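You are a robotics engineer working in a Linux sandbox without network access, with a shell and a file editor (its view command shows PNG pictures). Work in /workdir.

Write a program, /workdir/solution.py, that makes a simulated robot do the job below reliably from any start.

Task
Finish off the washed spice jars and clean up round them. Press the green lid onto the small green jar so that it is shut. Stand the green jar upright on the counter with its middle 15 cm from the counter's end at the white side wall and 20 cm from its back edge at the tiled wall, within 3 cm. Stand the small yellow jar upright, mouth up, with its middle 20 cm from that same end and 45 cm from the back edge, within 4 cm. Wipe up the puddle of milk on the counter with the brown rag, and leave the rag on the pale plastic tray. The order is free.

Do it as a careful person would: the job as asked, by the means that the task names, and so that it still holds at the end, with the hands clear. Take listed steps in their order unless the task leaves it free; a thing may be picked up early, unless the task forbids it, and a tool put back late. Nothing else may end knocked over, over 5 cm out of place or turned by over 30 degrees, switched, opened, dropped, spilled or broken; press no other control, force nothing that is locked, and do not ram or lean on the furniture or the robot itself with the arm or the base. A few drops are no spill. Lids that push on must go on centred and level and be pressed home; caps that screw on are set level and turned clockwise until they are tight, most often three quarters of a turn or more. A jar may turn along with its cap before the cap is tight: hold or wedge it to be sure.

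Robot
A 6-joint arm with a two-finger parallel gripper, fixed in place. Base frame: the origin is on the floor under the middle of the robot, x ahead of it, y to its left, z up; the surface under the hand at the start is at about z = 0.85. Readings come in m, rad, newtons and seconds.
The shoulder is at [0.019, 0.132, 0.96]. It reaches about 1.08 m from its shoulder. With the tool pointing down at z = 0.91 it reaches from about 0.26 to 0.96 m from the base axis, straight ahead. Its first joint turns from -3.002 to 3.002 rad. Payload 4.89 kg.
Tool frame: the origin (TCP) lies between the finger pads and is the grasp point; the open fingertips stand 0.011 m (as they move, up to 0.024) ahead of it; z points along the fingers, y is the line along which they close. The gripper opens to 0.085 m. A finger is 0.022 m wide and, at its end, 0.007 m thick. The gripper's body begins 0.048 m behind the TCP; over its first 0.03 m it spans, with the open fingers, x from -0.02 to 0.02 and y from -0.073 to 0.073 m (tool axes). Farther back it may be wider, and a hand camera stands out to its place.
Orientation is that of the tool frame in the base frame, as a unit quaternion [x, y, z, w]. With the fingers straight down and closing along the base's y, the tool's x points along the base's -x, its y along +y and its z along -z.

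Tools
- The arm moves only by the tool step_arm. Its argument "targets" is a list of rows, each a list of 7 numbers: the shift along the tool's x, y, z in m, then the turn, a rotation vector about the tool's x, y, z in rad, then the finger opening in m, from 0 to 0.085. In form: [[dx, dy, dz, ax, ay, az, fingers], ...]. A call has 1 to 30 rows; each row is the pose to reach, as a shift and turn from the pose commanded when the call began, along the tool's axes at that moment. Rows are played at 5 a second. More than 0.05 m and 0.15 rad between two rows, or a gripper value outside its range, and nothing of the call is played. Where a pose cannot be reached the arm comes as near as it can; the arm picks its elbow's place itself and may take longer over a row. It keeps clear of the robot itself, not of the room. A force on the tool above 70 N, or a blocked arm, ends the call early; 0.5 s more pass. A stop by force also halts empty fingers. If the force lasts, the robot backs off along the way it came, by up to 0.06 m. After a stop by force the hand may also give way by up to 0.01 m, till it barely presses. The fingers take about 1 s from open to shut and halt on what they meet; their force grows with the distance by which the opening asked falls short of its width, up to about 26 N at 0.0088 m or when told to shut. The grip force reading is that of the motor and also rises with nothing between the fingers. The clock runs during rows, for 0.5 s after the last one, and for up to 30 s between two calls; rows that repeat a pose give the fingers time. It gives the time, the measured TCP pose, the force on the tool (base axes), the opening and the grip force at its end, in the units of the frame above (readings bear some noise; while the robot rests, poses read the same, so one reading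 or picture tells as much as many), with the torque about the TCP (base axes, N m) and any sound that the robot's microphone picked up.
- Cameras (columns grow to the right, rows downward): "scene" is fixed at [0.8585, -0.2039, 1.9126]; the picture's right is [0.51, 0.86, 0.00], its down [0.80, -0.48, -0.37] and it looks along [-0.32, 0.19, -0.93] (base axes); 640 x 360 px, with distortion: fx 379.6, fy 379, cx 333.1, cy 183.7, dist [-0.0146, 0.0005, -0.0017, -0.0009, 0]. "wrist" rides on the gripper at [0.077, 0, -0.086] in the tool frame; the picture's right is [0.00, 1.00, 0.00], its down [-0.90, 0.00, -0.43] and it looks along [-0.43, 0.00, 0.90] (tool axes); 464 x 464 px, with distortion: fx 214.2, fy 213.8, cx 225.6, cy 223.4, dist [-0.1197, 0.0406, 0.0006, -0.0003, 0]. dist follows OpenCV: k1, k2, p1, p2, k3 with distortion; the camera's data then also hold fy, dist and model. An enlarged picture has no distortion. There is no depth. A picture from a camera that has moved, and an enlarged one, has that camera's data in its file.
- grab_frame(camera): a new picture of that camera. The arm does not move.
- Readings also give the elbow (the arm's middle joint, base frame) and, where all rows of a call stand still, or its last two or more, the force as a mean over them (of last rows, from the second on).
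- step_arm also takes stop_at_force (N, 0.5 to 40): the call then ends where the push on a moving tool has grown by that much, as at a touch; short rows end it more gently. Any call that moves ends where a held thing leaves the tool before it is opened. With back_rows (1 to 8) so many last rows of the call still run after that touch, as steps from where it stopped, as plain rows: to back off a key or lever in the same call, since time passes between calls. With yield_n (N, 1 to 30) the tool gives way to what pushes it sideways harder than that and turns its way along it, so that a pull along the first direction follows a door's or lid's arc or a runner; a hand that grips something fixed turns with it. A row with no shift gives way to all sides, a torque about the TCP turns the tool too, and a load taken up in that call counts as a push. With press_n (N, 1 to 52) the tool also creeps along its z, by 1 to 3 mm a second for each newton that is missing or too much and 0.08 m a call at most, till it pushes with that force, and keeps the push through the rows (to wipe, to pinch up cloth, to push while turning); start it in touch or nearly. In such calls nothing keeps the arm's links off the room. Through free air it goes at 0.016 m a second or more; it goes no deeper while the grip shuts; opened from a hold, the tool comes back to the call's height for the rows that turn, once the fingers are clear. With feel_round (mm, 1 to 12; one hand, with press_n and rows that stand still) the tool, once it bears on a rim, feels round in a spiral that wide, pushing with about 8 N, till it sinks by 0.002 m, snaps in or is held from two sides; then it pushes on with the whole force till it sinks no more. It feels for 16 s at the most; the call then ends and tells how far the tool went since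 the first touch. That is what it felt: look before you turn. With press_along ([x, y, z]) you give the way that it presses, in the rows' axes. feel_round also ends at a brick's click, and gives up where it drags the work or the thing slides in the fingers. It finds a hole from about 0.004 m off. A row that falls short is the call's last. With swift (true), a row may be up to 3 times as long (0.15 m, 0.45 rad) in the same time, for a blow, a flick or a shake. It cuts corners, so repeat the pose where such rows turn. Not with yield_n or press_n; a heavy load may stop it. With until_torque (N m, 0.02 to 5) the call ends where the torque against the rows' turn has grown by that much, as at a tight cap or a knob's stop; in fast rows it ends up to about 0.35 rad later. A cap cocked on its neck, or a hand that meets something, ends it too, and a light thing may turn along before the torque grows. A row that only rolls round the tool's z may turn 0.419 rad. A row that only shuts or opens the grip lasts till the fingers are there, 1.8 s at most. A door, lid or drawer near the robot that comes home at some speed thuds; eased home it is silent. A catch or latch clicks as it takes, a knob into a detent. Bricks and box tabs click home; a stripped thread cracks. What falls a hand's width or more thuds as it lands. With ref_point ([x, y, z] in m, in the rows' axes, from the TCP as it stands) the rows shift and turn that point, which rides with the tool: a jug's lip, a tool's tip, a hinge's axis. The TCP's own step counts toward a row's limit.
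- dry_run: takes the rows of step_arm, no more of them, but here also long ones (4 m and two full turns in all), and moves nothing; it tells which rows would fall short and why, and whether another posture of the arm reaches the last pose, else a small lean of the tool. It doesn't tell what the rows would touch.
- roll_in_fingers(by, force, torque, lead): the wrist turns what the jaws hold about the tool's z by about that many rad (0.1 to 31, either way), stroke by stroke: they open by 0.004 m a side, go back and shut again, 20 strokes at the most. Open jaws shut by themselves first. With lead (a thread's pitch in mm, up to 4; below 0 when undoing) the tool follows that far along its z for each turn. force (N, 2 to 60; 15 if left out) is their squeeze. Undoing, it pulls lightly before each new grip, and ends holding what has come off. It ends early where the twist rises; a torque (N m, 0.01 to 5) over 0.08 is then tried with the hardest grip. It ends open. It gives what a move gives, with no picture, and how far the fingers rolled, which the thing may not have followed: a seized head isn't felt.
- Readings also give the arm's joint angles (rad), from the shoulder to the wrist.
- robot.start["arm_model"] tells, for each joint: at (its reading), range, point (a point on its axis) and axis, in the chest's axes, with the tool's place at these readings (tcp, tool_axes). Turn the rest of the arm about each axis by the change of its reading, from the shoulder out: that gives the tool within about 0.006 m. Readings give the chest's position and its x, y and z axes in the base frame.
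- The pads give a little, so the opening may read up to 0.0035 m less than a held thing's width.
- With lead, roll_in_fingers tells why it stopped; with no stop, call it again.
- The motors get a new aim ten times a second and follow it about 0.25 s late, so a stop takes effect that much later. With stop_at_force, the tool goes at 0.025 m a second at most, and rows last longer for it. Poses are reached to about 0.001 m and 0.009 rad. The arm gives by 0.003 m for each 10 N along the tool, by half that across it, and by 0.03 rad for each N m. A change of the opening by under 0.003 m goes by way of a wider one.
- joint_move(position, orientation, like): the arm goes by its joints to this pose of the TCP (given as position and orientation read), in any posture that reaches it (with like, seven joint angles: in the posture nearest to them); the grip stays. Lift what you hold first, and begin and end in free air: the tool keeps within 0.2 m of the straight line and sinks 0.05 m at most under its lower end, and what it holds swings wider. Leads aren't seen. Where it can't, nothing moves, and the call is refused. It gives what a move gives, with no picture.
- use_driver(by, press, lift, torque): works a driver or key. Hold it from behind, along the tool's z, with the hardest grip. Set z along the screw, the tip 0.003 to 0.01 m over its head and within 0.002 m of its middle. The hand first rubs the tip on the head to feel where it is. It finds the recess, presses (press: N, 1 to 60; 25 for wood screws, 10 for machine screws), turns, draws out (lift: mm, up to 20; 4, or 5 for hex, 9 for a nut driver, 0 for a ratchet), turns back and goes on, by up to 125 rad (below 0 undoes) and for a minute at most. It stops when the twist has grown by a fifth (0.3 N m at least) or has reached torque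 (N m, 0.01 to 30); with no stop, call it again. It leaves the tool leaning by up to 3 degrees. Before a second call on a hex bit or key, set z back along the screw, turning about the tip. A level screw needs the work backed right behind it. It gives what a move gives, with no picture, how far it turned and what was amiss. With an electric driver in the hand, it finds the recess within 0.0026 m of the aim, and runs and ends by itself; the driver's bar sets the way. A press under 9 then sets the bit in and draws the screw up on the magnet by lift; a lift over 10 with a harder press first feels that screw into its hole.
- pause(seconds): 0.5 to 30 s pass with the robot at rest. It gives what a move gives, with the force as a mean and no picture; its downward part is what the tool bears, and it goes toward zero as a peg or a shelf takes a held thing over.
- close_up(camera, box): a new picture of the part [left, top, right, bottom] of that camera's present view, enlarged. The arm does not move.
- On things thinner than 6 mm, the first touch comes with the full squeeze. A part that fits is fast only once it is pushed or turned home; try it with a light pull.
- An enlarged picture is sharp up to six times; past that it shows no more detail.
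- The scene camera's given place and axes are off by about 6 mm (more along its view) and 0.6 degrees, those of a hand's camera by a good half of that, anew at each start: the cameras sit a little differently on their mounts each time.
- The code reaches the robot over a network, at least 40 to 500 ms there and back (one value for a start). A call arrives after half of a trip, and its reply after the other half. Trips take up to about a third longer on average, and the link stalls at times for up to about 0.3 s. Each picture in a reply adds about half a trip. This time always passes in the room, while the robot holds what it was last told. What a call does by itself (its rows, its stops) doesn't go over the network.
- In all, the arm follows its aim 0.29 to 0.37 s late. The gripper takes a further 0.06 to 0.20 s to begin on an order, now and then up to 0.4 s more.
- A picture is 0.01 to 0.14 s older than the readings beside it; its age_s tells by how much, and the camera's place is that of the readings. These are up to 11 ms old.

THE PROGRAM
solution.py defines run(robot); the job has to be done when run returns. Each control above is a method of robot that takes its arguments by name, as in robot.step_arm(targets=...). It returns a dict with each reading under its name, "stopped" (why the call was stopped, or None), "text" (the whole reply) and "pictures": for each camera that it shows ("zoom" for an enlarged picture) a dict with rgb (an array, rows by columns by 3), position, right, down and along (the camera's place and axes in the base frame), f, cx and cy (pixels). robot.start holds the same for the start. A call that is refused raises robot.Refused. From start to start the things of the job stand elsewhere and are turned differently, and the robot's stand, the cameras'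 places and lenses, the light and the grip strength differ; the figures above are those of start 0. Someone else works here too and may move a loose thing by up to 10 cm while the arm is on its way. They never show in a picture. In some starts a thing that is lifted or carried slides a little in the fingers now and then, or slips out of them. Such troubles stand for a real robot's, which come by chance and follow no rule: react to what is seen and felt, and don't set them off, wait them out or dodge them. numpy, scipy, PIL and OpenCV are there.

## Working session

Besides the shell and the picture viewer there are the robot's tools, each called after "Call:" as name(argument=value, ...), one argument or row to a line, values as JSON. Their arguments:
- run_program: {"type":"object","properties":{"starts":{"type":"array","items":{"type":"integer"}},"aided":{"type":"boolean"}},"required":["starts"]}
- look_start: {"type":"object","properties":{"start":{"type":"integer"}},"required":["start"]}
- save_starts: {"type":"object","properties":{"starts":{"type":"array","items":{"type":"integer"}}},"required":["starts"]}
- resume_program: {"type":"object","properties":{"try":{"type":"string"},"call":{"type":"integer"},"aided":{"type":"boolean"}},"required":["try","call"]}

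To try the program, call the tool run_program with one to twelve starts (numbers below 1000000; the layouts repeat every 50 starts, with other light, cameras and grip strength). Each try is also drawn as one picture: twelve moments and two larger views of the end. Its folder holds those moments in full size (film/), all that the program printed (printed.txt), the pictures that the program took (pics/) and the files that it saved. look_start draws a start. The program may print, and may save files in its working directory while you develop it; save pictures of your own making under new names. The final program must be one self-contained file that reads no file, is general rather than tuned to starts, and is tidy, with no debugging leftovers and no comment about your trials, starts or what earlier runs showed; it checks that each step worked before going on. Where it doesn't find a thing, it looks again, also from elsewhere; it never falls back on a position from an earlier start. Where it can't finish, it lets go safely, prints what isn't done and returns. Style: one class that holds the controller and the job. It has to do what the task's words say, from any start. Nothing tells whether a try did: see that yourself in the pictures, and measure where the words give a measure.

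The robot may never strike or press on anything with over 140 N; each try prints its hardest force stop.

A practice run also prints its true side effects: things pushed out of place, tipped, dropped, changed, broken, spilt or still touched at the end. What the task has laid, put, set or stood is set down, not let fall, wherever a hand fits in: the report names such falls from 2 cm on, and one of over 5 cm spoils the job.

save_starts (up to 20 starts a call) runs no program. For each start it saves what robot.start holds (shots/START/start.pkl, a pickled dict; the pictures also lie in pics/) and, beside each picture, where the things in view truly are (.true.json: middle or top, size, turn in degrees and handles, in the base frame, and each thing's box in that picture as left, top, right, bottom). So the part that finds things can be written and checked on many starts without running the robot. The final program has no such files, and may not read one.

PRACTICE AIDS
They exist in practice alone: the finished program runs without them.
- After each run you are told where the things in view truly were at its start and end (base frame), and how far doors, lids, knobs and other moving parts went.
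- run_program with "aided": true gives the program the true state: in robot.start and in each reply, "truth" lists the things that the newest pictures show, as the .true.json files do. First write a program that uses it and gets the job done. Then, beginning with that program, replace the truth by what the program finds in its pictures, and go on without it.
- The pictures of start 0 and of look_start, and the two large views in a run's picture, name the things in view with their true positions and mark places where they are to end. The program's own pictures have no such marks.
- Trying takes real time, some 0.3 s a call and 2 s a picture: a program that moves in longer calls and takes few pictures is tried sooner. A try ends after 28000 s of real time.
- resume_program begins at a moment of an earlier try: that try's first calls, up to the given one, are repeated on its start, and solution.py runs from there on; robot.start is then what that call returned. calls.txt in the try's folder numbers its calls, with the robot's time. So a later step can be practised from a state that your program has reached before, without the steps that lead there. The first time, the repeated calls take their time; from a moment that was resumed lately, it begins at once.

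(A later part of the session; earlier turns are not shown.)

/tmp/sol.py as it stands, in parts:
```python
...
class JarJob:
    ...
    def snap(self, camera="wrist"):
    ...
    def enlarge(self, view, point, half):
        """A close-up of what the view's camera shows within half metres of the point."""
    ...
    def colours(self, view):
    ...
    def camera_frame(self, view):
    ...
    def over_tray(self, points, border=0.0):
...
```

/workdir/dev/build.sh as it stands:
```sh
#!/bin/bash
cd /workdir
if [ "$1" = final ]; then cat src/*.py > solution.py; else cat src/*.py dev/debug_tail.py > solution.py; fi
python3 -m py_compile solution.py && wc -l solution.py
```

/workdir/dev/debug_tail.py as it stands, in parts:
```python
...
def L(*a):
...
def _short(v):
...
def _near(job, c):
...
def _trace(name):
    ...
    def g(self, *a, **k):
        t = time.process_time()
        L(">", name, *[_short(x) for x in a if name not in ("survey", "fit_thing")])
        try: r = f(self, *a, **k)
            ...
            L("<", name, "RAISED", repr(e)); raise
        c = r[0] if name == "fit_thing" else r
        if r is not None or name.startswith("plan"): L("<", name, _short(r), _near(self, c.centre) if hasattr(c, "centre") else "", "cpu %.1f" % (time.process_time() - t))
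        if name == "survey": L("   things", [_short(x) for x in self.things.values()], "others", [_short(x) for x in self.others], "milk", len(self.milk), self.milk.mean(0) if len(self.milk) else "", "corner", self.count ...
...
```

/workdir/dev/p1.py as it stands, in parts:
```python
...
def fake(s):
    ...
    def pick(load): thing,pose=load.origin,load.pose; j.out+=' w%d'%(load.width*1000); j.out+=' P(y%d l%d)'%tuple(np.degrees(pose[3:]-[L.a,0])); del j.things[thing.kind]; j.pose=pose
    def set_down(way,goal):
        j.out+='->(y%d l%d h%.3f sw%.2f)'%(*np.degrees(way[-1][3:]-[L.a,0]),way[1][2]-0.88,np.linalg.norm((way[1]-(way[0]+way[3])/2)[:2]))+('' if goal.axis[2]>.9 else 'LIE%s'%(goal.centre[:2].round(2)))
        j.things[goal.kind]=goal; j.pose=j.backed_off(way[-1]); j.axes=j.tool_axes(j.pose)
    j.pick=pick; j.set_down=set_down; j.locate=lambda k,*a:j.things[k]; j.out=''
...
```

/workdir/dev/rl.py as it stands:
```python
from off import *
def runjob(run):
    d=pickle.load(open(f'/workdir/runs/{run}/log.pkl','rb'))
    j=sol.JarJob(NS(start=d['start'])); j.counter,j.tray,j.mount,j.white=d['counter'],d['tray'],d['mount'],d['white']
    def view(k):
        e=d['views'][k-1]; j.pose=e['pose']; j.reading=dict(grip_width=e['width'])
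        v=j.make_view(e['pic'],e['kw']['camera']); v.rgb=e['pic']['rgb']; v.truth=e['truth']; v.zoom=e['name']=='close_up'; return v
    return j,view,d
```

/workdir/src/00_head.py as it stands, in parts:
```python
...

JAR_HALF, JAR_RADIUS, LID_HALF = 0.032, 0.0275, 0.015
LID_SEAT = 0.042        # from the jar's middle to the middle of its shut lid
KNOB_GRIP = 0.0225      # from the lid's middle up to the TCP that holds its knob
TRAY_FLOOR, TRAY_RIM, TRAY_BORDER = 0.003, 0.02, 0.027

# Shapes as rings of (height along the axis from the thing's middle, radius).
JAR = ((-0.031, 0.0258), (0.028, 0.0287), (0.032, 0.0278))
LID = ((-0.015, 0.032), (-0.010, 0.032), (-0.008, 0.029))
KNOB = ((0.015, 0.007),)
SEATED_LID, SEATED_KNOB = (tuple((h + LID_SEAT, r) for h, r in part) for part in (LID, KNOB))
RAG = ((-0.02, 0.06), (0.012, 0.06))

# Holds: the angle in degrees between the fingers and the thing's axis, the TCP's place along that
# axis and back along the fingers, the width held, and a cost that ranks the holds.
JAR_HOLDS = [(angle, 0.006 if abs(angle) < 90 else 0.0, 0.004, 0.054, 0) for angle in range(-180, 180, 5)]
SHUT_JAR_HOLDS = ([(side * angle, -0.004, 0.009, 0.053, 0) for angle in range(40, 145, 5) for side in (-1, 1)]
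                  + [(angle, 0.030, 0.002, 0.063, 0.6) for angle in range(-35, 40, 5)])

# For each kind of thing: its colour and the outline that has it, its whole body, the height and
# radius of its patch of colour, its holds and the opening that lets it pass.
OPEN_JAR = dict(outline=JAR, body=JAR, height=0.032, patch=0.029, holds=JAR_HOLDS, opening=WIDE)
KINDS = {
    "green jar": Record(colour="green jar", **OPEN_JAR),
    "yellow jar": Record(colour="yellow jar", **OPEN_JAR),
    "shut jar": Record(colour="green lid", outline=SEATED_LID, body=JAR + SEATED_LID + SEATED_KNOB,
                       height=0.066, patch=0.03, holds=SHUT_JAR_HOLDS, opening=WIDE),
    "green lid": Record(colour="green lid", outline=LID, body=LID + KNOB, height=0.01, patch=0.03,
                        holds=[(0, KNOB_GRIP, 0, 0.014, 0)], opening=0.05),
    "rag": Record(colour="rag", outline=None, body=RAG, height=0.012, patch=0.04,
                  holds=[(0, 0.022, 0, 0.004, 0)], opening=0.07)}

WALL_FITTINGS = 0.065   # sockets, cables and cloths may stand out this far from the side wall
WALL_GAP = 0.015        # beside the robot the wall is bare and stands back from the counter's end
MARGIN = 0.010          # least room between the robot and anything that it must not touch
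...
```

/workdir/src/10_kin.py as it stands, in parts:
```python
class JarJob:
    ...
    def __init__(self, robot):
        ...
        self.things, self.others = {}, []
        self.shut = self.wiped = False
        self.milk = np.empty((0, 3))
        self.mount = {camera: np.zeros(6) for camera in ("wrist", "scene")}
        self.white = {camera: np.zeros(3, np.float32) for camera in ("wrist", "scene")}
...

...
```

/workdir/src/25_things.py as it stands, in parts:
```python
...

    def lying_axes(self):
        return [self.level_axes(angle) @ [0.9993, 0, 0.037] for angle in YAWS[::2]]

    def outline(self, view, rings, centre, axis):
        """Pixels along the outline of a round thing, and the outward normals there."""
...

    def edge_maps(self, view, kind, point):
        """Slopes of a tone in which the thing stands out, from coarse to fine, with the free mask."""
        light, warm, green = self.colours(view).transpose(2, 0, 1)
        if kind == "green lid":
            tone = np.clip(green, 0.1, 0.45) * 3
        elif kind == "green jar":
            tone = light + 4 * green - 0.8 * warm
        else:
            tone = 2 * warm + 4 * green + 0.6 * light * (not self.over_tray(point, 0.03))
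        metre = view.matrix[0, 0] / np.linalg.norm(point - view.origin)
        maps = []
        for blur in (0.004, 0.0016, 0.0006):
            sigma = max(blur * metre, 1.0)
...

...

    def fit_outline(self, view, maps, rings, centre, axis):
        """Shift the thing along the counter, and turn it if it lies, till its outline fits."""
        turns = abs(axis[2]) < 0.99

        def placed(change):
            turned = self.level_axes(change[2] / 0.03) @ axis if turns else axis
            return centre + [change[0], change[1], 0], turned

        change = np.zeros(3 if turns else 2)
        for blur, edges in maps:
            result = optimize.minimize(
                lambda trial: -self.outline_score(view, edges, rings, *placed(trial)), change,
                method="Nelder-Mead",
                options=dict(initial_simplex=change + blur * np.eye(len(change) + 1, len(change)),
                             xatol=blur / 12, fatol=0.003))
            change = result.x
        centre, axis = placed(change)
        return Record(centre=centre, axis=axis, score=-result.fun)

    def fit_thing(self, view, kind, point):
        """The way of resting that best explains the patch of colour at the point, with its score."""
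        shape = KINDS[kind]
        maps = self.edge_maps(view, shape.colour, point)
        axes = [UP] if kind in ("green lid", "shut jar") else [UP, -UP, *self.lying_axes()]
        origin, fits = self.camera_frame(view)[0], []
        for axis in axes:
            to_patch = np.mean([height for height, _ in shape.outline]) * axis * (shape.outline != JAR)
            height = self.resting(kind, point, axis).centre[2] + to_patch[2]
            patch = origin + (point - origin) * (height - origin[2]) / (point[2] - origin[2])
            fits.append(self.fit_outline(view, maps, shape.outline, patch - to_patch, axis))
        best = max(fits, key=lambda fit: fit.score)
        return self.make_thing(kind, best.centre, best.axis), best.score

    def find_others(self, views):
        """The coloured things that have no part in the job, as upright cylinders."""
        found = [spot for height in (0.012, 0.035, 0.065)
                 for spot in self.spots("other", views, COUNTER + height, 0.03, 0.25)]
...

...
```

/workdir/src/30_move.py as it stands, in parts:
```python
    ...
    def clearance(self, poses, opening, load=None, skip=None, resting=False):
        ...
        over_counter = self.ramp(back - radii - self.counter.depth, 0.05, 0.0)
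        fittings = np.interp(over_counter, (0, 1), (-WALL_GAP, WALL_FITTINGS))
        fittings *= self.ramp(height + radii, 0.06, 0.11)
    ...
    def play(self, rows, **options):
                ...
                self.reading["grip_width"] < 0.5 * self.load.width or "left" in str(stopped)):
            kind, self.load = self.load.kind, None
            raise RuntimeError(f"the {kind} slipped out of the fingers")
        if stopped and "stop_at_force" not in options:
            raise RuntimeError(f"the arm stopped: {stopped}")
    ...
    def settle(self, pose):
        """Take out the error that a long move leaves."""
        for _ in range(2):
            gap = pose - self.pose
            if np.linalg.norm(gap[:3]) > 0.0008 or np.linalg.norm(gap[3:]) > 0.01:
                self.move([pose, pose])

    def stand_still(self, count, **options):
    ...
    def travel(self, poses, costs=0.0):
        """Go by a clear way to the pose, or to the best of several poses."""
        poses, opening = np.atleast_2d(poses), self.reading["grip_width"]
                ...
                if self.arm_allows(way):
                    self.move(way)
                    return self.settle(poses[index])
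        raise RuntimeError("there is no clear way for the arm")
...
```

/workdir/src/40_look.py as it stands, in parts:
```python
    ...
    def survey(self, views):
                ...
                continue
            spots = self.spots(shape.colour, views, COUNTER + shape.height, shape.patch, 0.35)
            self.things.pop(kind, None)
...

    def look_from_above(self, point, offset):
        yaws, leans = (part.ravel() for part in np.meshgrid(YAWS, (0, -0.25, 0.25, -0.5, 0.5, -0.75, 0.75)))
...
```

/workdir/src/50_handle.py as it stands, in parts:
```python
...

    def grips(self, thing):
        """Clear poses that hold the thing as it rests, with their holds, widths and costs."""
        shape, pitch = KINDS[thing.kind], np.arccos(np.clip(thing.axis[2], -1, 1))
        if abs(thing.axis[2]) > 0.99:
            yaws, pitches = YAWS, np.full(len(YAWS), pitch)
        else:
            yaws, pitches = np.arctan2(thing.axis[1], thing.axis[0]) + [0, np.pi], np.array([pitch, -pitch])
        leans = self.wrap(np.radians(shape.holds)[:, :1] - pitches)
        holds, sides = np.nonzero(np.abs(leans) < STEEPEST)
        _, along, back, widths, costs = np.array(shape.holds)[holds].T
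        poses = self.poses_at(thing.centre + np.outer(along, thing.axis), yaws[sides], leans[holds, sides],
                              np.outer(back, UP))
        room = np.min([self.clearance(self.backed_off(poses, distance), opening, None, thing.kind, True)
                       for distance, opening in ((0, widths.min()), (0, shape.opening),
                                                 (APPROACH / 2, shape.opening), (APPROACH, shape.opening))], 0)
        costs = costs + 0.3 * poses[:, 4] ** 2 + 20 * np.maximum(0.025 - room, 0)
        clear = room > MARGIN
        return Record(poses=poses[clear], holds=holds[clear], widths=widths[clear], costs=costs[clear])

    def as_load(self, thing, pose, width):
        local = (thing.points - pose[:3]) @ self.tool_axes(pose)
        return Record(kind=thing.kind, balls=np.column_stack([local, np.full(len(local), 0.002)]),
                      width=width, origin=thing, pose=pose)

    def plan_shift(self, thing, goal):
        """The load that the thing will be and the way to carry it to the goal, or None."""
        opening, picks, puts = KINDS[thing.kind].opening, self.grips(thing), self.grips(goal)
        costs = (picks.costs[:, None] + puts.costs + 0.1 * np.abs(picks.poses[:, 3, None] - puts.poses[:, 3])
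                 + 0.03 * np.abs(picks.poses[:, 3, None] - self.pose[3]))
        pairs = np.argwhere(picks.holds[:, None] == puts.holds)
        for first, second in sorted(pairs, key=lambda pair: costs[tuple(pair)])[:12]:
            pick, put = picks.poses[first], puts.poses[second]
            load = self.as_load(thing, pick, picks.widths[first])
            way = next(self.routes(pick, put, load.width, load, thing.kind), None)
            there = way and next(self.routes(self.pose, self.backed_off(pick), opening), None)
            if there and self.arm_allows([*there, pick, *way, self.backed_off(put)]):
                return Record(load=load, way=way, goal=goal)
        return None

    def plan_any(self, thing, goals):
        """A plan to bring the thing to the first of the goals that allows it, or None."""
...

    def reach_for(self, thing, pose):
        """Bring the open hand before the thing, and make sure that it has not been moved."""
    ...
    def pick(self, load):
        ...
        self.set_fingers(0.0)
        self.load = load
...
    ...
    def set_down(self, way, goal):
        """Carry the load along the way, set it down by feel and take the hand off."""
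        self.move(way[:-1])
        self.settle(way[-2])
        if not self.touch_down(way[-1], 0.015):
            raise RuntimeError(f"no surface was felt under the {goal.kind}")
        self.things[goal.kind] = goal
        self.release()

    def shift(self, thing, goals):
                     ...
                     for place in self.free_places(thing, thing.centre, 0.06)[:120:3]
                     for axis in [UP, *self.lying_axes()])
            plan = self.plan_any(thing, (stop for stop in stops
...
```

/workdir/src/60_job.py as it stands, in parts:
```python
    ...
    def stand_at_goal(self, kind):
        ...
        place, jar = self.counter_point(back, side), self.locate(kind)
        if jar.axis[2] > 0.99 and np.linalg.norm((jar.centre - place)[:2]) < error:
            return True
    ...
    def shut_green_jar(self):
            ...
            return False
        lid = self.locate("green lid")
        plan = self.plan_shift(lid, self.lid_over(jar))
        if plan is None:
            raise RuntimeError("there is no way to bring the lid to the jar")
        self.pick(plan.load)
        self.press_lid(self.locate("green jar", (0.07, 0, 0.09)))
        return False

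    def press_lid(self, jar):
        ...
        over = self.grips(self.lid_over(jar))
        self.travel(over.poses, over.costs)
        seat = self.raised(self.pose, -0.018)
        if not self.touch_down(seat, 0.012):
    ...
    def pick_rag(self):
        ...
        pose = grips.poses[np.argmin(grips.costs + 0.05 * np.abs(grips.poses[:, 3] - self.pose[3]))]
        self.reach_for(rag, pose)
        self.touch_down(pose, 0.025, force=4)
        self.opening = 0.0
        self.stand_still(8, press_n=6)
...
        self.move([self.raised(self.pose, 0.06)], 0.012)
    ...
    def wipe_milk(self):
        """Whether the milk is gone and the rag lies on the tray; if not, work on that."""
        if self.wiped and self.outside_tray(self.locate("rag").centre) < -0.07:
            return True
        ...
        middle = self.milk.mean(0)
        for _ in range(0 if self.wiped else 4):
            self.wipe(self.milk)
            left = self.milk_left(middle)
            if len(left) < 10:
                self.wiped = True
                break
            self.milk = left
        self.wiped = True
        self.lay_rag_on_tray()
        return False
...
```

View /workdir/view/m.png

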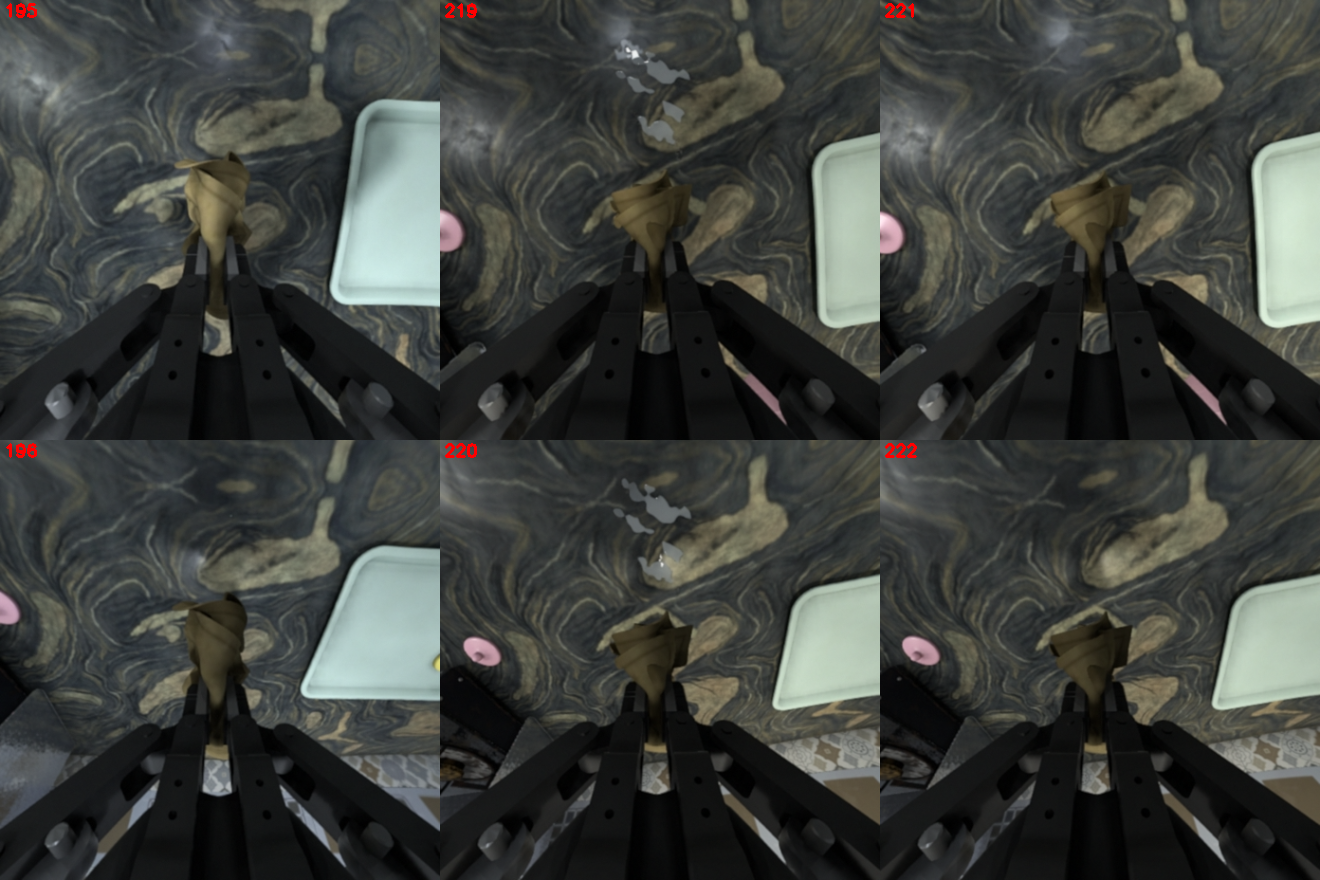

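```bash
cd /workdir; python3 - <<'E'
h=open('src/00_head.py').read()
a=h.index('JAR_HALF, JAR_RADIUS'); b=h.index('WALL_FITTINGS')
h=h[:a]+'''LID_SEAT = 0.042        # from the jar's middle to the middle of its shut lid
TRAY_FLOOR, TRAY_RIM, TRAY_BORDER = 0.003, 0.02, 0.027

# Shapes as rings of (height along the axis from the thing's middle, radius).
JAR = ((-0.032, 0.023), (-0.030, 0.0254), (0.033, 0.0288))
LID = ((-0.015, 0.032), (-0.010, 0.032), (-0.008, 0.029))
KNOB = ((0.008, 0.0075), (0.015, 0.002))
SEATED_LID, SEATED_KNOB = (tuple((h + LID_SEAT, r) for h, r in part) for part in (LID, KNOB))
RAG = ((-0.02, 0.06), (0.012, 0.06))

# Holds: the angle in degrees between the fingers and the thing's axis, the TCP's place along that
# axis and back along the fingers, the width held, the opening before, and a cost that ranks them.
JAR_HOLDS = [(angle, 0.006 * (abs(angle) < 90), 0.004, 0.054, WIDE, 0) for angle in range(-180, 180, 5)]
SHUT_JAR_HOLDS = ([(angle, -0.004, 0.009, 0.053, WIDE, 0) for angle in range(-140, 145, 5) if abs(angle) >= 40]
                  + [(angle, 0.030, 0.002, 0.063, WIDE, 0.6) for angle in range(-35, 40, 5)])
LID_HOLDS = ([(0, 0.0225, 0.0, 0.014, 0.05, 0)]
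             + [(angle, -0.012, 0.007, 0.063, WIDE, 0) for angle in range(-125, 130, 5) if abs(angle) >= 60])
RAG_HOLDS = [(0, 0.022, 0.0, 0.004, 0.07, 0)]

# For each kind of thing: its colour, its outline and whole body, the tilts in degrees at which it
# can rest, the height and radius of its patch of colour, and its holds.
OPEN_JAR = dict(outline=JAR, body=JAR, tilts=(0, 180, 88), height=0.032, patch=0.029, holds=JAR_HOLDS)
KINDS = {
    "green jar": Record(colour="green jar", **OPEN_JAR),
    "yellow jar": Record(colour="yellow jar", **OPEN_JAR),
    "shut jar": Record(colour="green lid", outline=JAR + SEATED_LID, body=JAR + SEATED_LID + SEATED_KNOB,
                       tilts=(0, 84), height=0.066, patch=0.03, holds=SHUT_JAR_HOLDS),
    "green lid": Record(colour="green lid", outline=LID, body=LID + KNOB,
                        tilts=(0, 142), height=0.012, patch=0.03, holds=LID_HOLDS),
    "rag": Record(colour="rag", outline=None, body=RAG, tilts=(0,), height=0.012, patch=0.04, holds=RAG_HOLDS)}

'''+h[b:]
open('src/00_head.py','w').write(h)

k=open('src/10_kin.py').read()
k=k.replace("        self.shut = self.wiped = False\n","        self.shut = self.wiped = False\n        self.placed = set()\n")
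open('src/10_kin.py','w').write(k)

t=open('src/25_things.py').read()
a=t.index('    def lying_axes'); b=t.index('    def outline(self')
t=t[:a]+'''    def tilted_axes(self, tilts):
        """Directions at these angles in degrees from upright, twelve round for each slanted one."""
        return [self.level_axes(yaw) @ [np.sin(tilt), 0, np.cos(tilt)] for tilt in np.radians(tilts)
                for yaw in (YAWS[::2] if np.sin(tilt) > 0.1 else [0])]

'''+t[b:]
a=t.index('    def edge_maps'); b=t.index('        metre = view')
t=t[:a]+'''    def edge_maps(self, view, kind, point):
        """Slopes of a tone in which the thing stands out, from coarse to fine, with the free mask."""
        light, warm, green = self.colours(view).transpose(2, 0, 1)
        on_tray = self.over_tray(point, 0.03)
        if kind == "green lid":
            tone = 3 * np.clip(green, 0.1, 0.45)
        elif kind == "yellow jar":
            tone = 2 * warm + 4 * green + 0.6 * light * (not on_tray)
        else:
            tone = (-light if on_tray else light - 0.8 * warm) + 4 * green
'''+t[b:]
t=t.replace("for blur in (0.004, 0.0016, 0.0006):","for blur in (0.004, 0.0016, 0.0007):")
a=t.index('    def fit_outline'); b=t.index('    def find_others')
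t=t[:a]+'''    def fit_outline(self, view, maps, rings, centre, axis):
        """Shift the thing along the counter, and turn it if it is slanted, till its outline fits.

        It may also seem a little nearer or farther, as the camera's place is not known exactly.
        """
        ray = (centre - view.origin) / np.linalg.norm(centre - view.origin)

        def placed(change):
            return centre + [change[0], change[1], 0], self.level_axes(change[3:].sum() / 0.03) @ axis

        def misfit(change):
            middle, turned = placed(change)
            strain = 0.02 * (change[2] / 0.004) ** 2 + 30 * max(abs(change[3:].sum()) - 0.012, 0)
            return strain - self.outline_score(view, edges, rings, middle + change[2] * ray, turned)

        change = np.zeros(4 if abs(axis[2]) < 0.99 else 3)
        for blur, edges in maps:
            simplex = change + blur * np.eye(len(change) + 1, len(change))
            result = optimize.minimize(misfit, change, method="Nelder-Mead",
                                       options=dict(initial_simplex=simplex, xatol=blur / 8, fatol=0.004))
            change = result.x
        centre, axis = placed(change)
        return Record(centre=centre, axis=axis, score=-result.fun)

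    def fit_rests(self, view, kind, point):
        """For each way in which the thing can rest, how it best explains its colour at the point."""
        shape, maps = KINDS[kind], self.edge_maps(view, kind, point)
        along = {"shut jar": LID_SEAT - 0.01, "green lid": -0.01}.get(kind, 0.0)
        origin, fits = self.camera_frame(view)[0], []
        for axis in self.tilted_axes(shape.tilts):
            height = self.resting(kind, point, axis).centre[2] + along * axis[2]
            patch = origin + (point - origin) * (height - origin[2]) / (point[2] - origin[2])
            fits.append(self.fit_outline(view, maps, shape.outline, patch - along * axis, axis))
        return fits

'''+t[b:]
open('src/25_things.py','w').write(t)

m=open('src/30_move.py').read()
m=m.replace('''                    self.move(way)
                    return self.settle(poses[index])''','''                    self.move(way)
                    return poses[index]''')
m=m.replace('''        for _ in range(2):
            gap = pose - self.pose
            if np.linalg.norm(gap[:3]) > 0.0008 or np.linalg.norm(gap[3:]) > 0.01:
                self.move([pose, pose])
''','''        for _ in range(2):
            gap = pose - self.pose
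            if np.linalg.norm(gap[:3]) > 0.0015 or np.linalg.norm(gap[3:]) > 0.015:
                self.move([pose])
''')
m=m.replace('"""Go by a clear way to the pose, or to the best of several poses."""','"""Go by a clear way to the pose, or to the best of several poses, and return that pose."""')
open('src/30_move.py','w').write(m)

s=open('src/40_look.py').read()
a=s.index('    def look_from_above')
s=s[:a]+'''    def look_at(self, point, offset, earlier=()):
        """A view with the point at the offset from the hand: from above, or unlike the earlier ones."""
        yaws, leans = (part.ravel() for part in np.meshgrid(YAWS, (0, -0.25, 0.25, -0.5, 0.5, -0.75, 0.75)))
        poses = self.poses_at(point, yaws, leans, offset)
        costs = np.abs(leans)
        for view in earlier:
            alike = self.tool_axes(poses)[..., 2] @ (point - view.origin) / np.linalg.norm(point - view.origin)
            costs = costs + 3 * np.maximum(0.5 - np.arccos(np.clip(alike, -1, 1)), 0)
        self.travel(poses, costs)
        return self.snap()

    def examine(self, kind, offset):
        """Look at the thing where it is noted, from more sides if need be; None if it is not there."""
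        shape, views, fits = KINDS[kind], [], []
        expected = np.append(self.things[kind].centre[:2], COUNTER + shape.height)
        for _ in range(5):
            view = self.look_at(expected, offset, views)
            spots = [spot.centre for spot in self.spots(shape.colour, [view], expected[2], shape.patch, 0.15)
                     if np.linalg.norm(spot.centre - expected) < 0.15]
            if not spots:
                return None
            if np.linalg.norm(spots[0] - expected) > 0.035:
                expected, views, fits = spots[0], [], []
                self.things[kind] = self.resting(kind, expected)
                continue
            if not shape.outline:
                return self.resting(kind, spots[0])
            views.append(view)
            fits.append(self.fit_rests(self.enlarge(view, spots[0], 0.08), kind, spots[0]))
            scores = np.mean([[fit.score for fit in look] for look in fits], 0)
            best = fits[0][scores.argmax()]
            rival = max(score for score, fit in zip(scores, fits[0]) if fit.axis @ best.axis < 0.85)
            if scores.max() > 0.5 and (scores.max() > rival + 0.1 or len(fits) == 3):
                return self.make_thing(kind, best.centre, best.axis)
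            if len(fits) == 3:
                break
        return None

    def locate(self, kind, offset=(0.05, 0, 0.12)):
        """Take a close look at the thing; where it is not there, look round for it."""
        thing = self.examine(kind, offset) if kind in self.things else None
        if thing is None and not self.load:
            self.survey(self.tour())
            thing = self.examine(kind, offset) if kind in self.things else None
        if thing is None:
            raise RuntimeError(f"the {kind} was not found")
        self.things[kind] = thing
        return thing

    def still_there(self, thing):
        """Whether the hand camera shows the thing where it was noted."""
        shape, view = KINDS[thing.kind], self.snap()
        if not shape.outline:
            spots = self.spots(shape.colour, [view], COUNTER + shape.height, shape.patch, 0.3)
            return bool(spots) and np.linalg.norm((spots[0].centre - thing.centre)[:2]) < 0.012
        maps = self.edge_maps(view, thing.kind, thing.centre)
        fit = self.fit_outline(view, maps, shape.outline, thing.centre, thing.axis)
        return fit.score > 0.4 and np.linalg.norm(fit.centre - thing.centre) < 0.006
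'''
s=s.replace("shape.patch, 0.35)","shape.patch, 0.2)")
open('src/40_look.py','w').write(s)

s=open('src/50_handle.py').read()
a=s.index('    def grips'); b=s.index('    def plan_any')
s=s[:a]+'''    def grips(self, thing):
        """Clear poses that hold the thing as it rests, with the numbers of their holds and their costs."""
        table, tilt = np.array(KINDS[thing.kind].holds), np.arccos(np.clip(thing.axis[2], -1, 1))
        if abs(thing.axis[2]) > 0.99:
            yaws, tilts = YAWS, np.full(len(YAWS), tilt)
        else:
            yaws, tilts = np.arctan2(thing.axis[1], thing.axis[0]) + [0, np.pi], np.array([tilt, -tilt])
        leans = self.wrap(np.radians(table[:, :1]) - tilts)
        holds, sides = np.nonzero(np.abs(leans) < STEEPEST)
        _, along, back, width, opening, costs = table[holds].T
        poses = self.poses_at(thing.centre + np.outer(along, thing.axis), yaws[sides], leans[holds, sides],
                              np.outer(back, UP))
        checks = [(0, width.min())] + [(share * APPROACH, opening.max()) for share in (0, 0.5, 1)]
        room = np.min([self.clearance(self.backed_off(poses, distance), fingers, None, thing.kind, True)
                       for distance, fingers in checks], 0)
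        costs = costs + 0.3 * poses[:, 4] ** 2 + 20 * np.maximum(0.025 - room, 0)
        clear = room > MARGIN
        return Record(poses=poses[clear], holds=holds[clear], costs=costs[clear])

    def as_load(self, thing, pose, hold):
        """The thing as the hand will carry it when it is picked at that pose."""
        local = (thing.points - pose[:3]) @ self.tool_axes(pose)
        width, opening = KINDS[thing.kind].holds[hold][3:5]
        return Record(kind=thing.kind, balls=np.column_stack([local, np.full(len(local), 0.002)]),
                      width=width, opening=opening, origin=thing, pose=pose)

    def plan_shift(self, thing, goal):
        """The load that the thing will be and the way to carry it to the goal, or None."""
        picks, puts = self.grips(thing), self.grips(goal)
        costs = (picks.costs[:, None] + puts.costs + 0.1 * np.abs(picks.poses[:, 3, None] - puts.poses[:, 3])
                 + 0.03 * np.abs(picks.poses[:, 3, None] - self.pose[3]))
        pairs = np.argwhere(picks.holds[:, None] == puts.holds)
        for first, second in sorted(pairs, key=lambda pair: costs[tuple(pair)])[:12]:
            pick, put = picks.poses[first], puts.poses[second]
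            load = self.as_load(thing, pick, picks.holds[first])
            way = next(self.routes(pick, put, load.width, load, thing.kind), None)
            there = way and next(self.routes(self.pose, self.backed_off(pick), load.opening), None)
            if there and self.arm_allows([*there, pick, *way, self.backed_off(put)]):
                return Record(load=load, way=way, goal=goal)
        return None

'''+s[b:]
a=s.index('    def reach_for'); b=s.index('    def set_down')
s=s[:a]+'''    def reach_for(self, load):
        """Bring the open hand before the thing, and make sure that it has not been moved."""
        self.placed.discard(load.kind)
        self.set_fingers(load.opening)
        self.travel(self.backed_off(load.pose))
        if not self.still_there(load.origin):
            if np.linalg.norm(self.locate(load.kind).centre - load.origin.centre) > 0.005:
                raise RuntimeError(f"the {load.kind} has been moved")
            self.travel(self.backed_off(load.pose))
        self.settle(self.backed_off(load.pose))

    def pick(self, load):
        self.reach_for(load)
        if self.move([load.pose], 0.005, stop_at_force=3):
            self.move([self.backed_off(load.pose)])
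            raise RuntimeError(f"the fingers met something on their way round the {load.kind}")
        self.settle(load.pose)
        self.set_fingers(0.0)
        self.load = load
        if abs(self.reading["grip_width"] - load.width) > 0.006:
            self.release()
            raise RuntimeError(f"the fingers did not close on the {load.kind}")
        del self.things[load.kind]

    def release(self):
        opening, self.load = self.load.opening, None
        self.set_fingers(opening)
        self.move([self.backed_off(self.pose)], 0.015)

'''+s[b:]
s=s.replace('''        self.move(way[:-1])
        self.settle(way[-2])
''','''        self.move(way[:-1])
        self.settle(way[-2])
''').replace("        self.things[goal.kind] = goal\n","        self.things[goal.kind] = goal\n        self.placed.add(goal.kind)\n")
s=s.replace("for axis in [UP, *self.lying_axes()])","for axis in self.tilted_axes(KINDS[thing.kind].tilts) if axis[2] > -0.5)")
open('src/50_handle.py','w').write(s)

m=open('src/30_move.py').read()
m=m.replace('''            kind, self.load = self.load.kind, None
''','''            kind, self.load = self.load.kind, None
            self.things[kind] = self.resting(kind, self.pose[:3])
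''')
open('src/30_move.py','w').write(m)

s=open('src/60_job.py').read()
s=s.replace("if jar.axis[2] > 0.99 and np.linalg.norm((jar.centre - place)[:2]) < error:","if kind in self.placed and jar.axis[2] > 0.99 and np.linalg.norm((jar.centre - place)[:2]) < error:")
s=s.replace('''        lid = self.locate("green lid")
''','''        lid = self.locate("green lid")
        if lid.axis[2] < 0.99:
            self.shift(lid, [self.resting("green lid", place, axis)
                             for place in self.free_places(lid, lid.centre, 0.07)[:9:3]
                             for axis in self.tilted_axes((30, 45))])
            return False
''')
s=s.replace('''        self.travel(over.poses, over.costs)
''','''        self.settle(self.travel(over.poses, over.costs))
''')
s=s.replace('''        self.reach_for(rag, pose)
''','''        load = self.as_load(rag, pose, 0)
        self.reach_for(load)
''').replace("self.load = self.as_load(rag, self.pose, grips.widths[0])","self.load = load")
s=s.replace('''        if self.wiped and self.outside_tray''','''        if self.wiped and "rag" in self.placed and self.outside_tray''')
s=s.replace('''        for _ in range(0 if self.wiped else 4):
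            self.wipe(self.milk)
            left = self.milk_left(middle)
            if len(left) < 10:
                self.wiped = True
                break
            self.milk = left
        self.wiped = True
''','''        if not self.wiped:
            self.wipe(self.milk)
            left = np.vstack([self.milk, self.milk_left(middle)])
            for _ in range(4):
                self.wipe(left)
                left = self.milk_left(middle)
                if len(left) < 5:
                    break
        self.wiped = True
''')
open('src/60_job.py','w').write(s)
d=open('dev/debug_tail.py').read()
d=d.replace('''        c = r[0] if name == "fit_thing" else r
''','''        if name == "fit_rests":
            o = sorted(r, key=lambda f: -f.score); o = [o[0]] + [f for f in o if f.axis @ o[0].axis < 0.85][:1]
            L("< fits", _short(o), _near(self, o[0].centre), "cpu %.1f" % (time.process_time() - t)); return r
        c = r
''').replace("fit_thing","fit_rests").replace('''        L(">", name,''','''        if name != "fit_rests": L(">", name,''')
open('dev/debug_tail.py','w').write(d)
E
grep -n "JAR_HALF\|JAR_RADIUS\|LID_HALF\|KNOB_GRIP\|lying_axes\|\.opening\b" src/*.py | grep -v "self.opening"; cd dev;  timeout 550 python3 p1.py 0 4 16 45; cat > f3.py <<'E'
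from rl import *
for run,ks in (('012_start0',[(7,'green jar'),(12,'green jar'),(9,'green lid'),(186,'yellow jar'),(190,'yellow jar')]),('012_start5',[(24,'green lid'),(202,'yellow jar')])):
    j,view,d=runjob(run)
    for k,kind in ks:
        v=view(k); sh=sol.KINDS[kind]; sp=j.spots(sh.colour,[view(k-1)],.85+sh.height,sh.patch,.15); t=time.time()
        r=j.fit_rests(v,kind,sp[0].centre); o=sorted(r,key=lambda f:-f.score); o=[o[0]]+[f for f in o if f.axis@o[0].axis<.85][:1]
        print(k,kind,round(sp[0].score,2),[(f.centre,f.axis.round(2),round(f.score,2)) for f in o],round(time.time()-t,1))
E
python3 f3.py
```

```text
src/50_handle.py:40:            there = way and next(self.routes(self.pose, self.backed_off(pick), load.opening), None)
src/50_handle.py:65:        self.set_fingers(load.opening)
src/50_handle.py:87:        opening, self.load = self.load.opening, None
0  w14 P(y-14 l0) | w53 P(y15 l40)->(y15 l40 h0.080 sw0.10) w53 P(y15 l40)->(y15 l40 h0.025 sw0.00) w53 P(y15 l40)->(y15 l40 h0.025 sw0.00) w53 P(y15 l40)->(y15 l40 h0.025 sw0.00) w53 P(y15 l40)->(y15 l40 h0.025 sw0.00) LOOP | w54 P(y-15 l-2)->(y0 l-2 h0.025 sw0.00)LIE[ 0.7  -0.15] w54 P(y0 l-38)->(y0 l49 h0.079 sw0.00) w54 P(y0 l0)->(y0 l0 h0.032 sw0.00) w54 P(y0 l0)->(y0 l0 h0.032 sw0.00) w54 P(y0 l0)->(y0 l0 h0.032 sw0.00) LOOP | 2.6s
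4  w54 P(y59 l20)->(y59 l20 h0.032 sw0.00) w14 P(y45 l0) | w53 P(y59 l40)->(y60 l40 h0.080 sw0.00) w53 P(y60 l40)->(y60 l40 h0.025 sw0.00) w53 P(y60 l40)->(y60 l40 h0.025 sw0.00) w53 P(y60 l40)->(y60 l40 h0.025 sw0.00) w53 P(y60 l40)->(y60 l40 h0.025 sw0.00) LOOP | w54 P(y-15 l-2)->(y0 l-2 h0.025 sw0.00)LIE[ 0.72 -0.15] w54 P(y-180 l32)->(y-149 l-54 h0.079 sw0.00) w54 P(y-90 l0)->(y-90 l0 h0.032 sw0.00) w54 P(y-90 l0)->(y-90 l0 h0.032 sw0.00) w54 P(y-90 l0)->(y-90 l0 h0.032 sw0.00) LOOP | 2.5s
16  w54 P(y75 l35)->(y29 l35 h0.031 sw0.00) w14 P(y29 l0) | w63 P(y30 l15)->(y44 l15 h0.084 sw0.00) w63 P(y44 l15)->(y44 l15 h0.054 sw0.00) w63 P(y44 l15)->(y44 l15 h0.054 sw0.00) w63 P(y44 l15)->(y44 l15 h0.054 sw0.00) w63 P(y44 l15)->(y44 l15 h0.054 sw0.00) LOOP | w54 P(y-16 l-2)->(y119 l-2 h0.025 sw0.00)LIE[ 0.81 -0.15] w54 P(y119 l-47)->(y89 l40 h0.079 sw0.00) w54 P(y90 l0)->(y90 l0 h0.032 sw0.00) w54 P(y90 l0)->(y90 l0 h0.032 sw0.00) w54 P(y90 l0)->(y90 l0 h0.032 sw0.00) LOOP | 2.3s
45  w54 P(y75 l35)->(y75 l35 h0.031 sw0.00) w14 P(y45 l0) | w63 P(y-135 l-20)->(y-135 l-20 h0.069 sw0.00) w63 P(y-135 l-20)->(y-135 l-20 h0.054 sw0.00) w63 P(y-135 l-20)->(y-135 l-20 h0.054 sw0.00) w63 P(y-135 l-20)->(y-135 l-20 h0.054 sw0.00) w63 P(y-135 l-20)->(y-135 l-20 h0.054 sw0.00) LOOP | w54 P(y-15 l-2)->(y119 l-2 h0.025 sw0.00)LIE[ 0.81 -0.06] w54 P(y119 l-47)->(y90 l40 h0.079 sw0.00) w54 P(y90 l0)->(y90 l0 h0.032 sw0.00) w54 P(y90 l0)->(y90 l0 h0.032 sw0.00) w54 P(y90 l0)->(y90 l0 h0.032 sw0.00) LOOP | 2.4s
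7 green jar 0.91 [(array([ 0.4429, -0.112 ,  0.882 ]), array([0., 0., 1.]), np.float64(0.84)), (array([ 0.4513, -0.1116,  0.8776]), array([ 0.77, -0.64,  0.03]), np.float64(0.33))] 1.1
12 green jar 0.9 [(array([ 0.4433, -0.1125,  0.882 ]), array([0., 0., 1.]), np.float64(0.88)), (array([ 0.4441, -0.1055,  0.8776]), array([-0.99, -0.13,  0.03]), np.float64(0.38))] 0.9
9 green lid 0.97 [(array([ 0.3933, -0.0193,  0.865 ]), array([0., 0., 1.]), np.float64(0.85)), (array([ 0.3961, -0.0204,  0.8631]), array([ 0.42, -0.45, -0.79]), np.float64(0.55))] 1.1
186 yellow jar 0.84 [(array([ 0.7062, -0.1837,  0.8806]), array([1.  , 0.01, 0.03]), np.float64(0.77)), (array([ 0.708 , -0.1836,  0.8806]), array([-1.  , -0.02,  0.03]), np.float64(0.69))] 0.9
190 yellow jar 0.9 [(array([0.6537, 0.1972, 0.882 ]), array([0., 0., 1.]), np.float64(0.87)), (array([0.6546, 0.202 , 0.883 ]), array([ 0.,  0., -1.]), np.float64(0.47))] 1.0
24 green lid 0.96 [(array([ 0.5315, -0.1043,  0.8631]), array([ 0.54,  0.3 , -0.79]), np.float64(0.85)), (array([ 0.5237, -0.1113,  0.8631]), array([-0.37, -0.49, -0.79]), np.float64(0.8))] 1.1
202 yellow jar 0.85 [(array([0.6533, 0.1981, 0.882 ]), array([0., 0., 1.]), np.float64(0.87)), (array([0.6566, 0.2021, 0.883 ]), array([ 0.,  0., -1.]), np.float64(0.35))] 1.1
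```

```bash
cd /workdir; sed -i 's/j.things\[goal.kind\]=goal; j.pose/j.placed.add(goal.kind); j.things[goal.kind]=goal; j.pose/' dev/p1.py; dev/build.sh
```

```text
1197 solution.py
```

Call:
run_program(
  starts=[0,5,16,29],
  aided=true,
)

```text
start 0: the program ran to its end; ended at 334 s after 163 calls; force stops 0; side effects: none; picture: runs/013_start0/film.png
truly, at the start (base frame, m): spice jar middle [0.442, -0.113, 0.882], turned -43.0 degrees; left counter corner top [0.8, 0.24, 0.85], turned -90.0 degrees; spice jar middle [0.705, -0.183, 0.879], turned -106.0 degrees; rag middle [0.679, -0.423, 0.856]; plastic tray top [0.649, -0.102, 0.853], turned -93.0 degrees; socket switch middle [0.52, 0.421, 1.166], turned to 8.0 degrees (shut -8.0, open 8.0); counter lamp switch middle [0.47, 0.421, 1.166], turned to 8.0 degrees (shut -8.0, open 8.0); phone charger middle [0.613, 0.386, 1.152], turned 89.0 degrees; mains plug middle [0.598, 0.4, 1.103], turned 78.0 degrees; charging cable middle [0.597, 0.356, 1.017]; spare cord middle [0.586, 0.375, 1.009]; duster middle [0.592, 0.416, 0.965]; jar lid middle [0.764, 0.111, 0.924], turned -90.0 degrees; spice jar middle [0.764, 0.111, 0.882], turned -90.0 degrees; jar lid middle [0.392, -0.02, 0.865], turned -90.0 degrees
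truly, at the end (base frame, m): spice jar middle [0.901, 0.246, 0.882], turned -35.0 degrees; left counter corner top [0.8, 0.24, 0.85], turned -90.0 degrees; spice jar middle [0.654, 0.196, 0.882], turned -69.0 degrees; rag middle [0.647, -0.102, 0.863]; plastic tray top [0.649, -0.102, 0.853], turned -93.0 degrees; plastic tray middle [0.649, -0.102, 0.86], turned -93.0 degrees; jar lid middle [0.688, 0.006, 0.867], turned -90.0 degrees
truly, parts that move: socket switch turns from -8 (shut) to 8 (open) degrees: 8 at the start, 8 to 8 on the way, 8 at the end; counter lamp switch turns from -8 (shut) to 8 (open) degrees: 8 at the start, 8 to 8 on the way, 8 at the end
The job is done.

start 5: the program ran to its end; ended at 517 s after 243 calls; force stops 1, the hardest at 74 N; side effects: none; picture: runs/013_start5/film.png
truly, at the start (base frame, m): spice jar middle [0.53, 0.184, 0.882], turned 150.0 degrees; left counter corner top [0.8, 0.24, 0.85], turned -90.0 degrees; spice jar middle [0.821, -0.183, 0.879], turned -106.0 degrees; rag middle [0.679, -0.423, 0.856]; plastic tray top [0.765, -0.102, 0.853], turned -93.0 degrees; jar lid middle [0.508, -0.02, 0.865], turned -90.0 degrees; plastic tray middle [0.765, -0.102, 0.86], turned -93.0 degrees
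truly, at the end (base frame, m): spice jar middle [0.51, -0.019, 0.882], turned 156.0 degrees; left counter corner top [0.8, 0.24, 0.85], turned -90.0 degrees; spice jar middle [0.655, 0.202, 0.882], turned -39.0 degrees; rag middle [0.763, -0.105, 0.865]; plastic tray top [0.765, -0.102, 0.853], turned -93.0 degrees; jar lid middle [0.51, -0.019, 0.924], turned -87.0 degrees
truly, parts that move: socket switch turns from -8 (shut) to 8 (open) degrees: 8 at the start, 8 to 8 on the way, 8 at the end; counter lamp switch turns from -8 (shut) to 8 (open) degrees: 8 at the start, 8 to 8 on the way, 8 at the end; room light switch turns from -8 (shut) to 8 (open) degrees: 8 at the start, 8 to 8 on the way, 8 at the end
Trouble: the arm stopped: stopped in row 10: it sank and bears again, or is held from two sides; the commanded pose is now the measured one.
Trouble: the green jar was not found.
Trouble: the green jar was not found.
Trouble: the green jar was not found.
Trouble: the green jar was not found.
Trouble: the green jar was not found.
Trouble: the green jar was not found.
Not done: shutting the green jar; placing the green jar.

start 16: the program ran to its end; ended at 490 s after 246 calls; force stops 1, the hardest at 75 N; side effects: none; picture: runs/013_start16/film.png
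truly, at the start (base frame, m): spice jar middle [0.772, 0.252, 0.882], turned -106.0 degrees; left counter corner top [0.85, 0.19, 0.85], turned -90.0 degrees; spice jar middle [0.813, -0.181, 0.879], turned -106.0 degrees; rag middle [0.729, -0.473, 0.856]; plastic tray top [0.757, -0.099, 0.853], turned -93.0 degrees; room light switch middle [0.47, 0.37, 1.166], turned to 8.0 degrees (shut -8.0, open 8.0); counter lamp switch middle [0.52, 0.37, 1.166], turned to 8.0 degrees (shut -8.0, open 8.0); socket switch middle [0.57, 0.37, 1.166], turned to 8.0 degrees (shut -8.0, open 8.0); phone charger middle [0.663, 0.336, 1.152], turned 89.0 degrees; spare cord middle [0.636, 0.325, 1.009]; charging cable middle [0.647, 0.306, 1.017]; duster middle [0.642, 0.365, 0.965]; cable connector middle [0.647, 0.314, 0.911], turned -78.0 degrees; jar lid middle [0.5, -0.017, 0.865], turned -90.0 degrees
truly, at the end (base frame, m): spice jar middle [0.503, -0.019, 0.882], turned -152.0 degrees; left counter corner top [0.85, 0.19, 0.85], turned -90.0 degrees; spice jar middle [0.7, 0.144, 0.882], turned -3.0 degrees; rag middle [0.76, -0.108, 0.866]; plastic tray top [0.757, -0.099, 0.853], turned -93.0 degrees; jar lid middle [0.503, -0.019, 0.924], turned -91.0 degrees
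truly, parts that move: room light switch turns from -8 (shut) to 8 (open) degrees: 8 at the start, 8 to 8 on the way, 8 at the end; counter lamp switch turns from -8 (shut) to 8 (open) degrees: 8 at the start, 8 to 8 on the way, 8 at the end; socket switch turns from -8 (shut) to 8 (open) degrees: 8 at the start, 8 to 8 on the way, 8 at the end
Trouble: the arm stopped: stopped in row 10: it sank and bears again, or is held from two sides; the commanded pose is now the measured one.
Trouble: the green jar was not found.
Trouble: the green jar was not found.
Trouble: the green jar was not found.
Trouble: the green jar was not found.
Trouble: the green jar was not found.
Not done: shutting the green jar; placing the green jar.

start 29: the program ran to its end; ended at 67 s after 43 calls; force stops 1, the hardest at 70 N; side effects: green lid is still touched; picture: runs/013_start29/film.png
truly, at the start (base frame, m): spice jar middle [0.273, 0.097, 0.882], turned -87.0 degrees; left counter corner top [0.75, 0.24, 0.85], turned -90.0 degrees; spice jar middle [0.589, -0.184, 0.879], turned -106.0 degrees; rag middle [0.629, -0.423, 0.856]; plastic tray top [0.533, -0.102, 0.853], turned -93.0 degrees; phone charger middle [0.563, 0.386, 1.152], turned 89.0 degrees; charging cable middle [0.547, 0.356, 1.017]; mains plug middle [0.548, 0.399, 1.103], turned 78.0 degrees; spare cord middle [0.536, 0.375, 1.009]; jar lid middle [0.648, 0.111, 0.924], turned -90.0 degrees; duster middle [0.542, 0.415, 0.965]; cable connector middle [0.547, 0.364, 0.911], turned -78.0 degrees; spice jar middle [0.648, 0.111, 0.882], turned -90.0 degrees; jar lid middle [0.572, 0.005, 0.867], turned -90.0 degrees; plastic tray middle [0.533, -0.102, 0.86], turned -93.0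 degrees; jar lid middle [0.276, -0.02, 0.865], turned -90.0 degrees
truly, at the end (base frame, m): spice jar middle [0.279, -0.021, 0.882], turned -83.0 degrees; left counter corner top [0.75, 0.24, 0.85], turned -90.0 degrees; spice jar middle [0.589, -0.184, 0.879], turned -106.0 degrees; rag middle [0.629, -0.423, 0.856]; plastic tray top [0.533, -0.102, 0.853], turned -93.0 degrees; jar lid middle [0.279, -0.022, 0.924], turned -88.0 degrees; plastic tray middle [0.533, -0.102, 0.86], turned -93.0 degrees; jar lid middle [0.572, 0.005, 0.867], turned -90.0 degrees; jar lid middle [0.648, 0.111, 0.924], turned -90.0 degrees; spice jar middle [0.648, 0.111, 0.882], turned -90.0 degrees
Trouble: the arm stopped: stopped in row 10: it sank and bears again, or is held from two sides; the commanded pose is now the measured one.
00, in move
    return any(self.play(self.rows(poses[first:first + 26]), **options)
               for first in range(0, len(poses), 26))
  File "solution.py", line 700, in <genexpr>
    return any(self.play(self.rows(poses[first:first + 26]), **options)
               ~~~~~~~~~^^^^^^^^^^^^^^^^^^^^^^^^^^^^^^^^^^^^^^^^^^^^^^^
  File "solution.py", line 694, in play
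    raise RuntimeError(f"the arm stopped: {stopped}")
RuntimeError: the arm stopped: stopped in row 5: the force on the tool passed its limit at 70 N (the readings are from after the stop); the commanded pose is now the measured one
```

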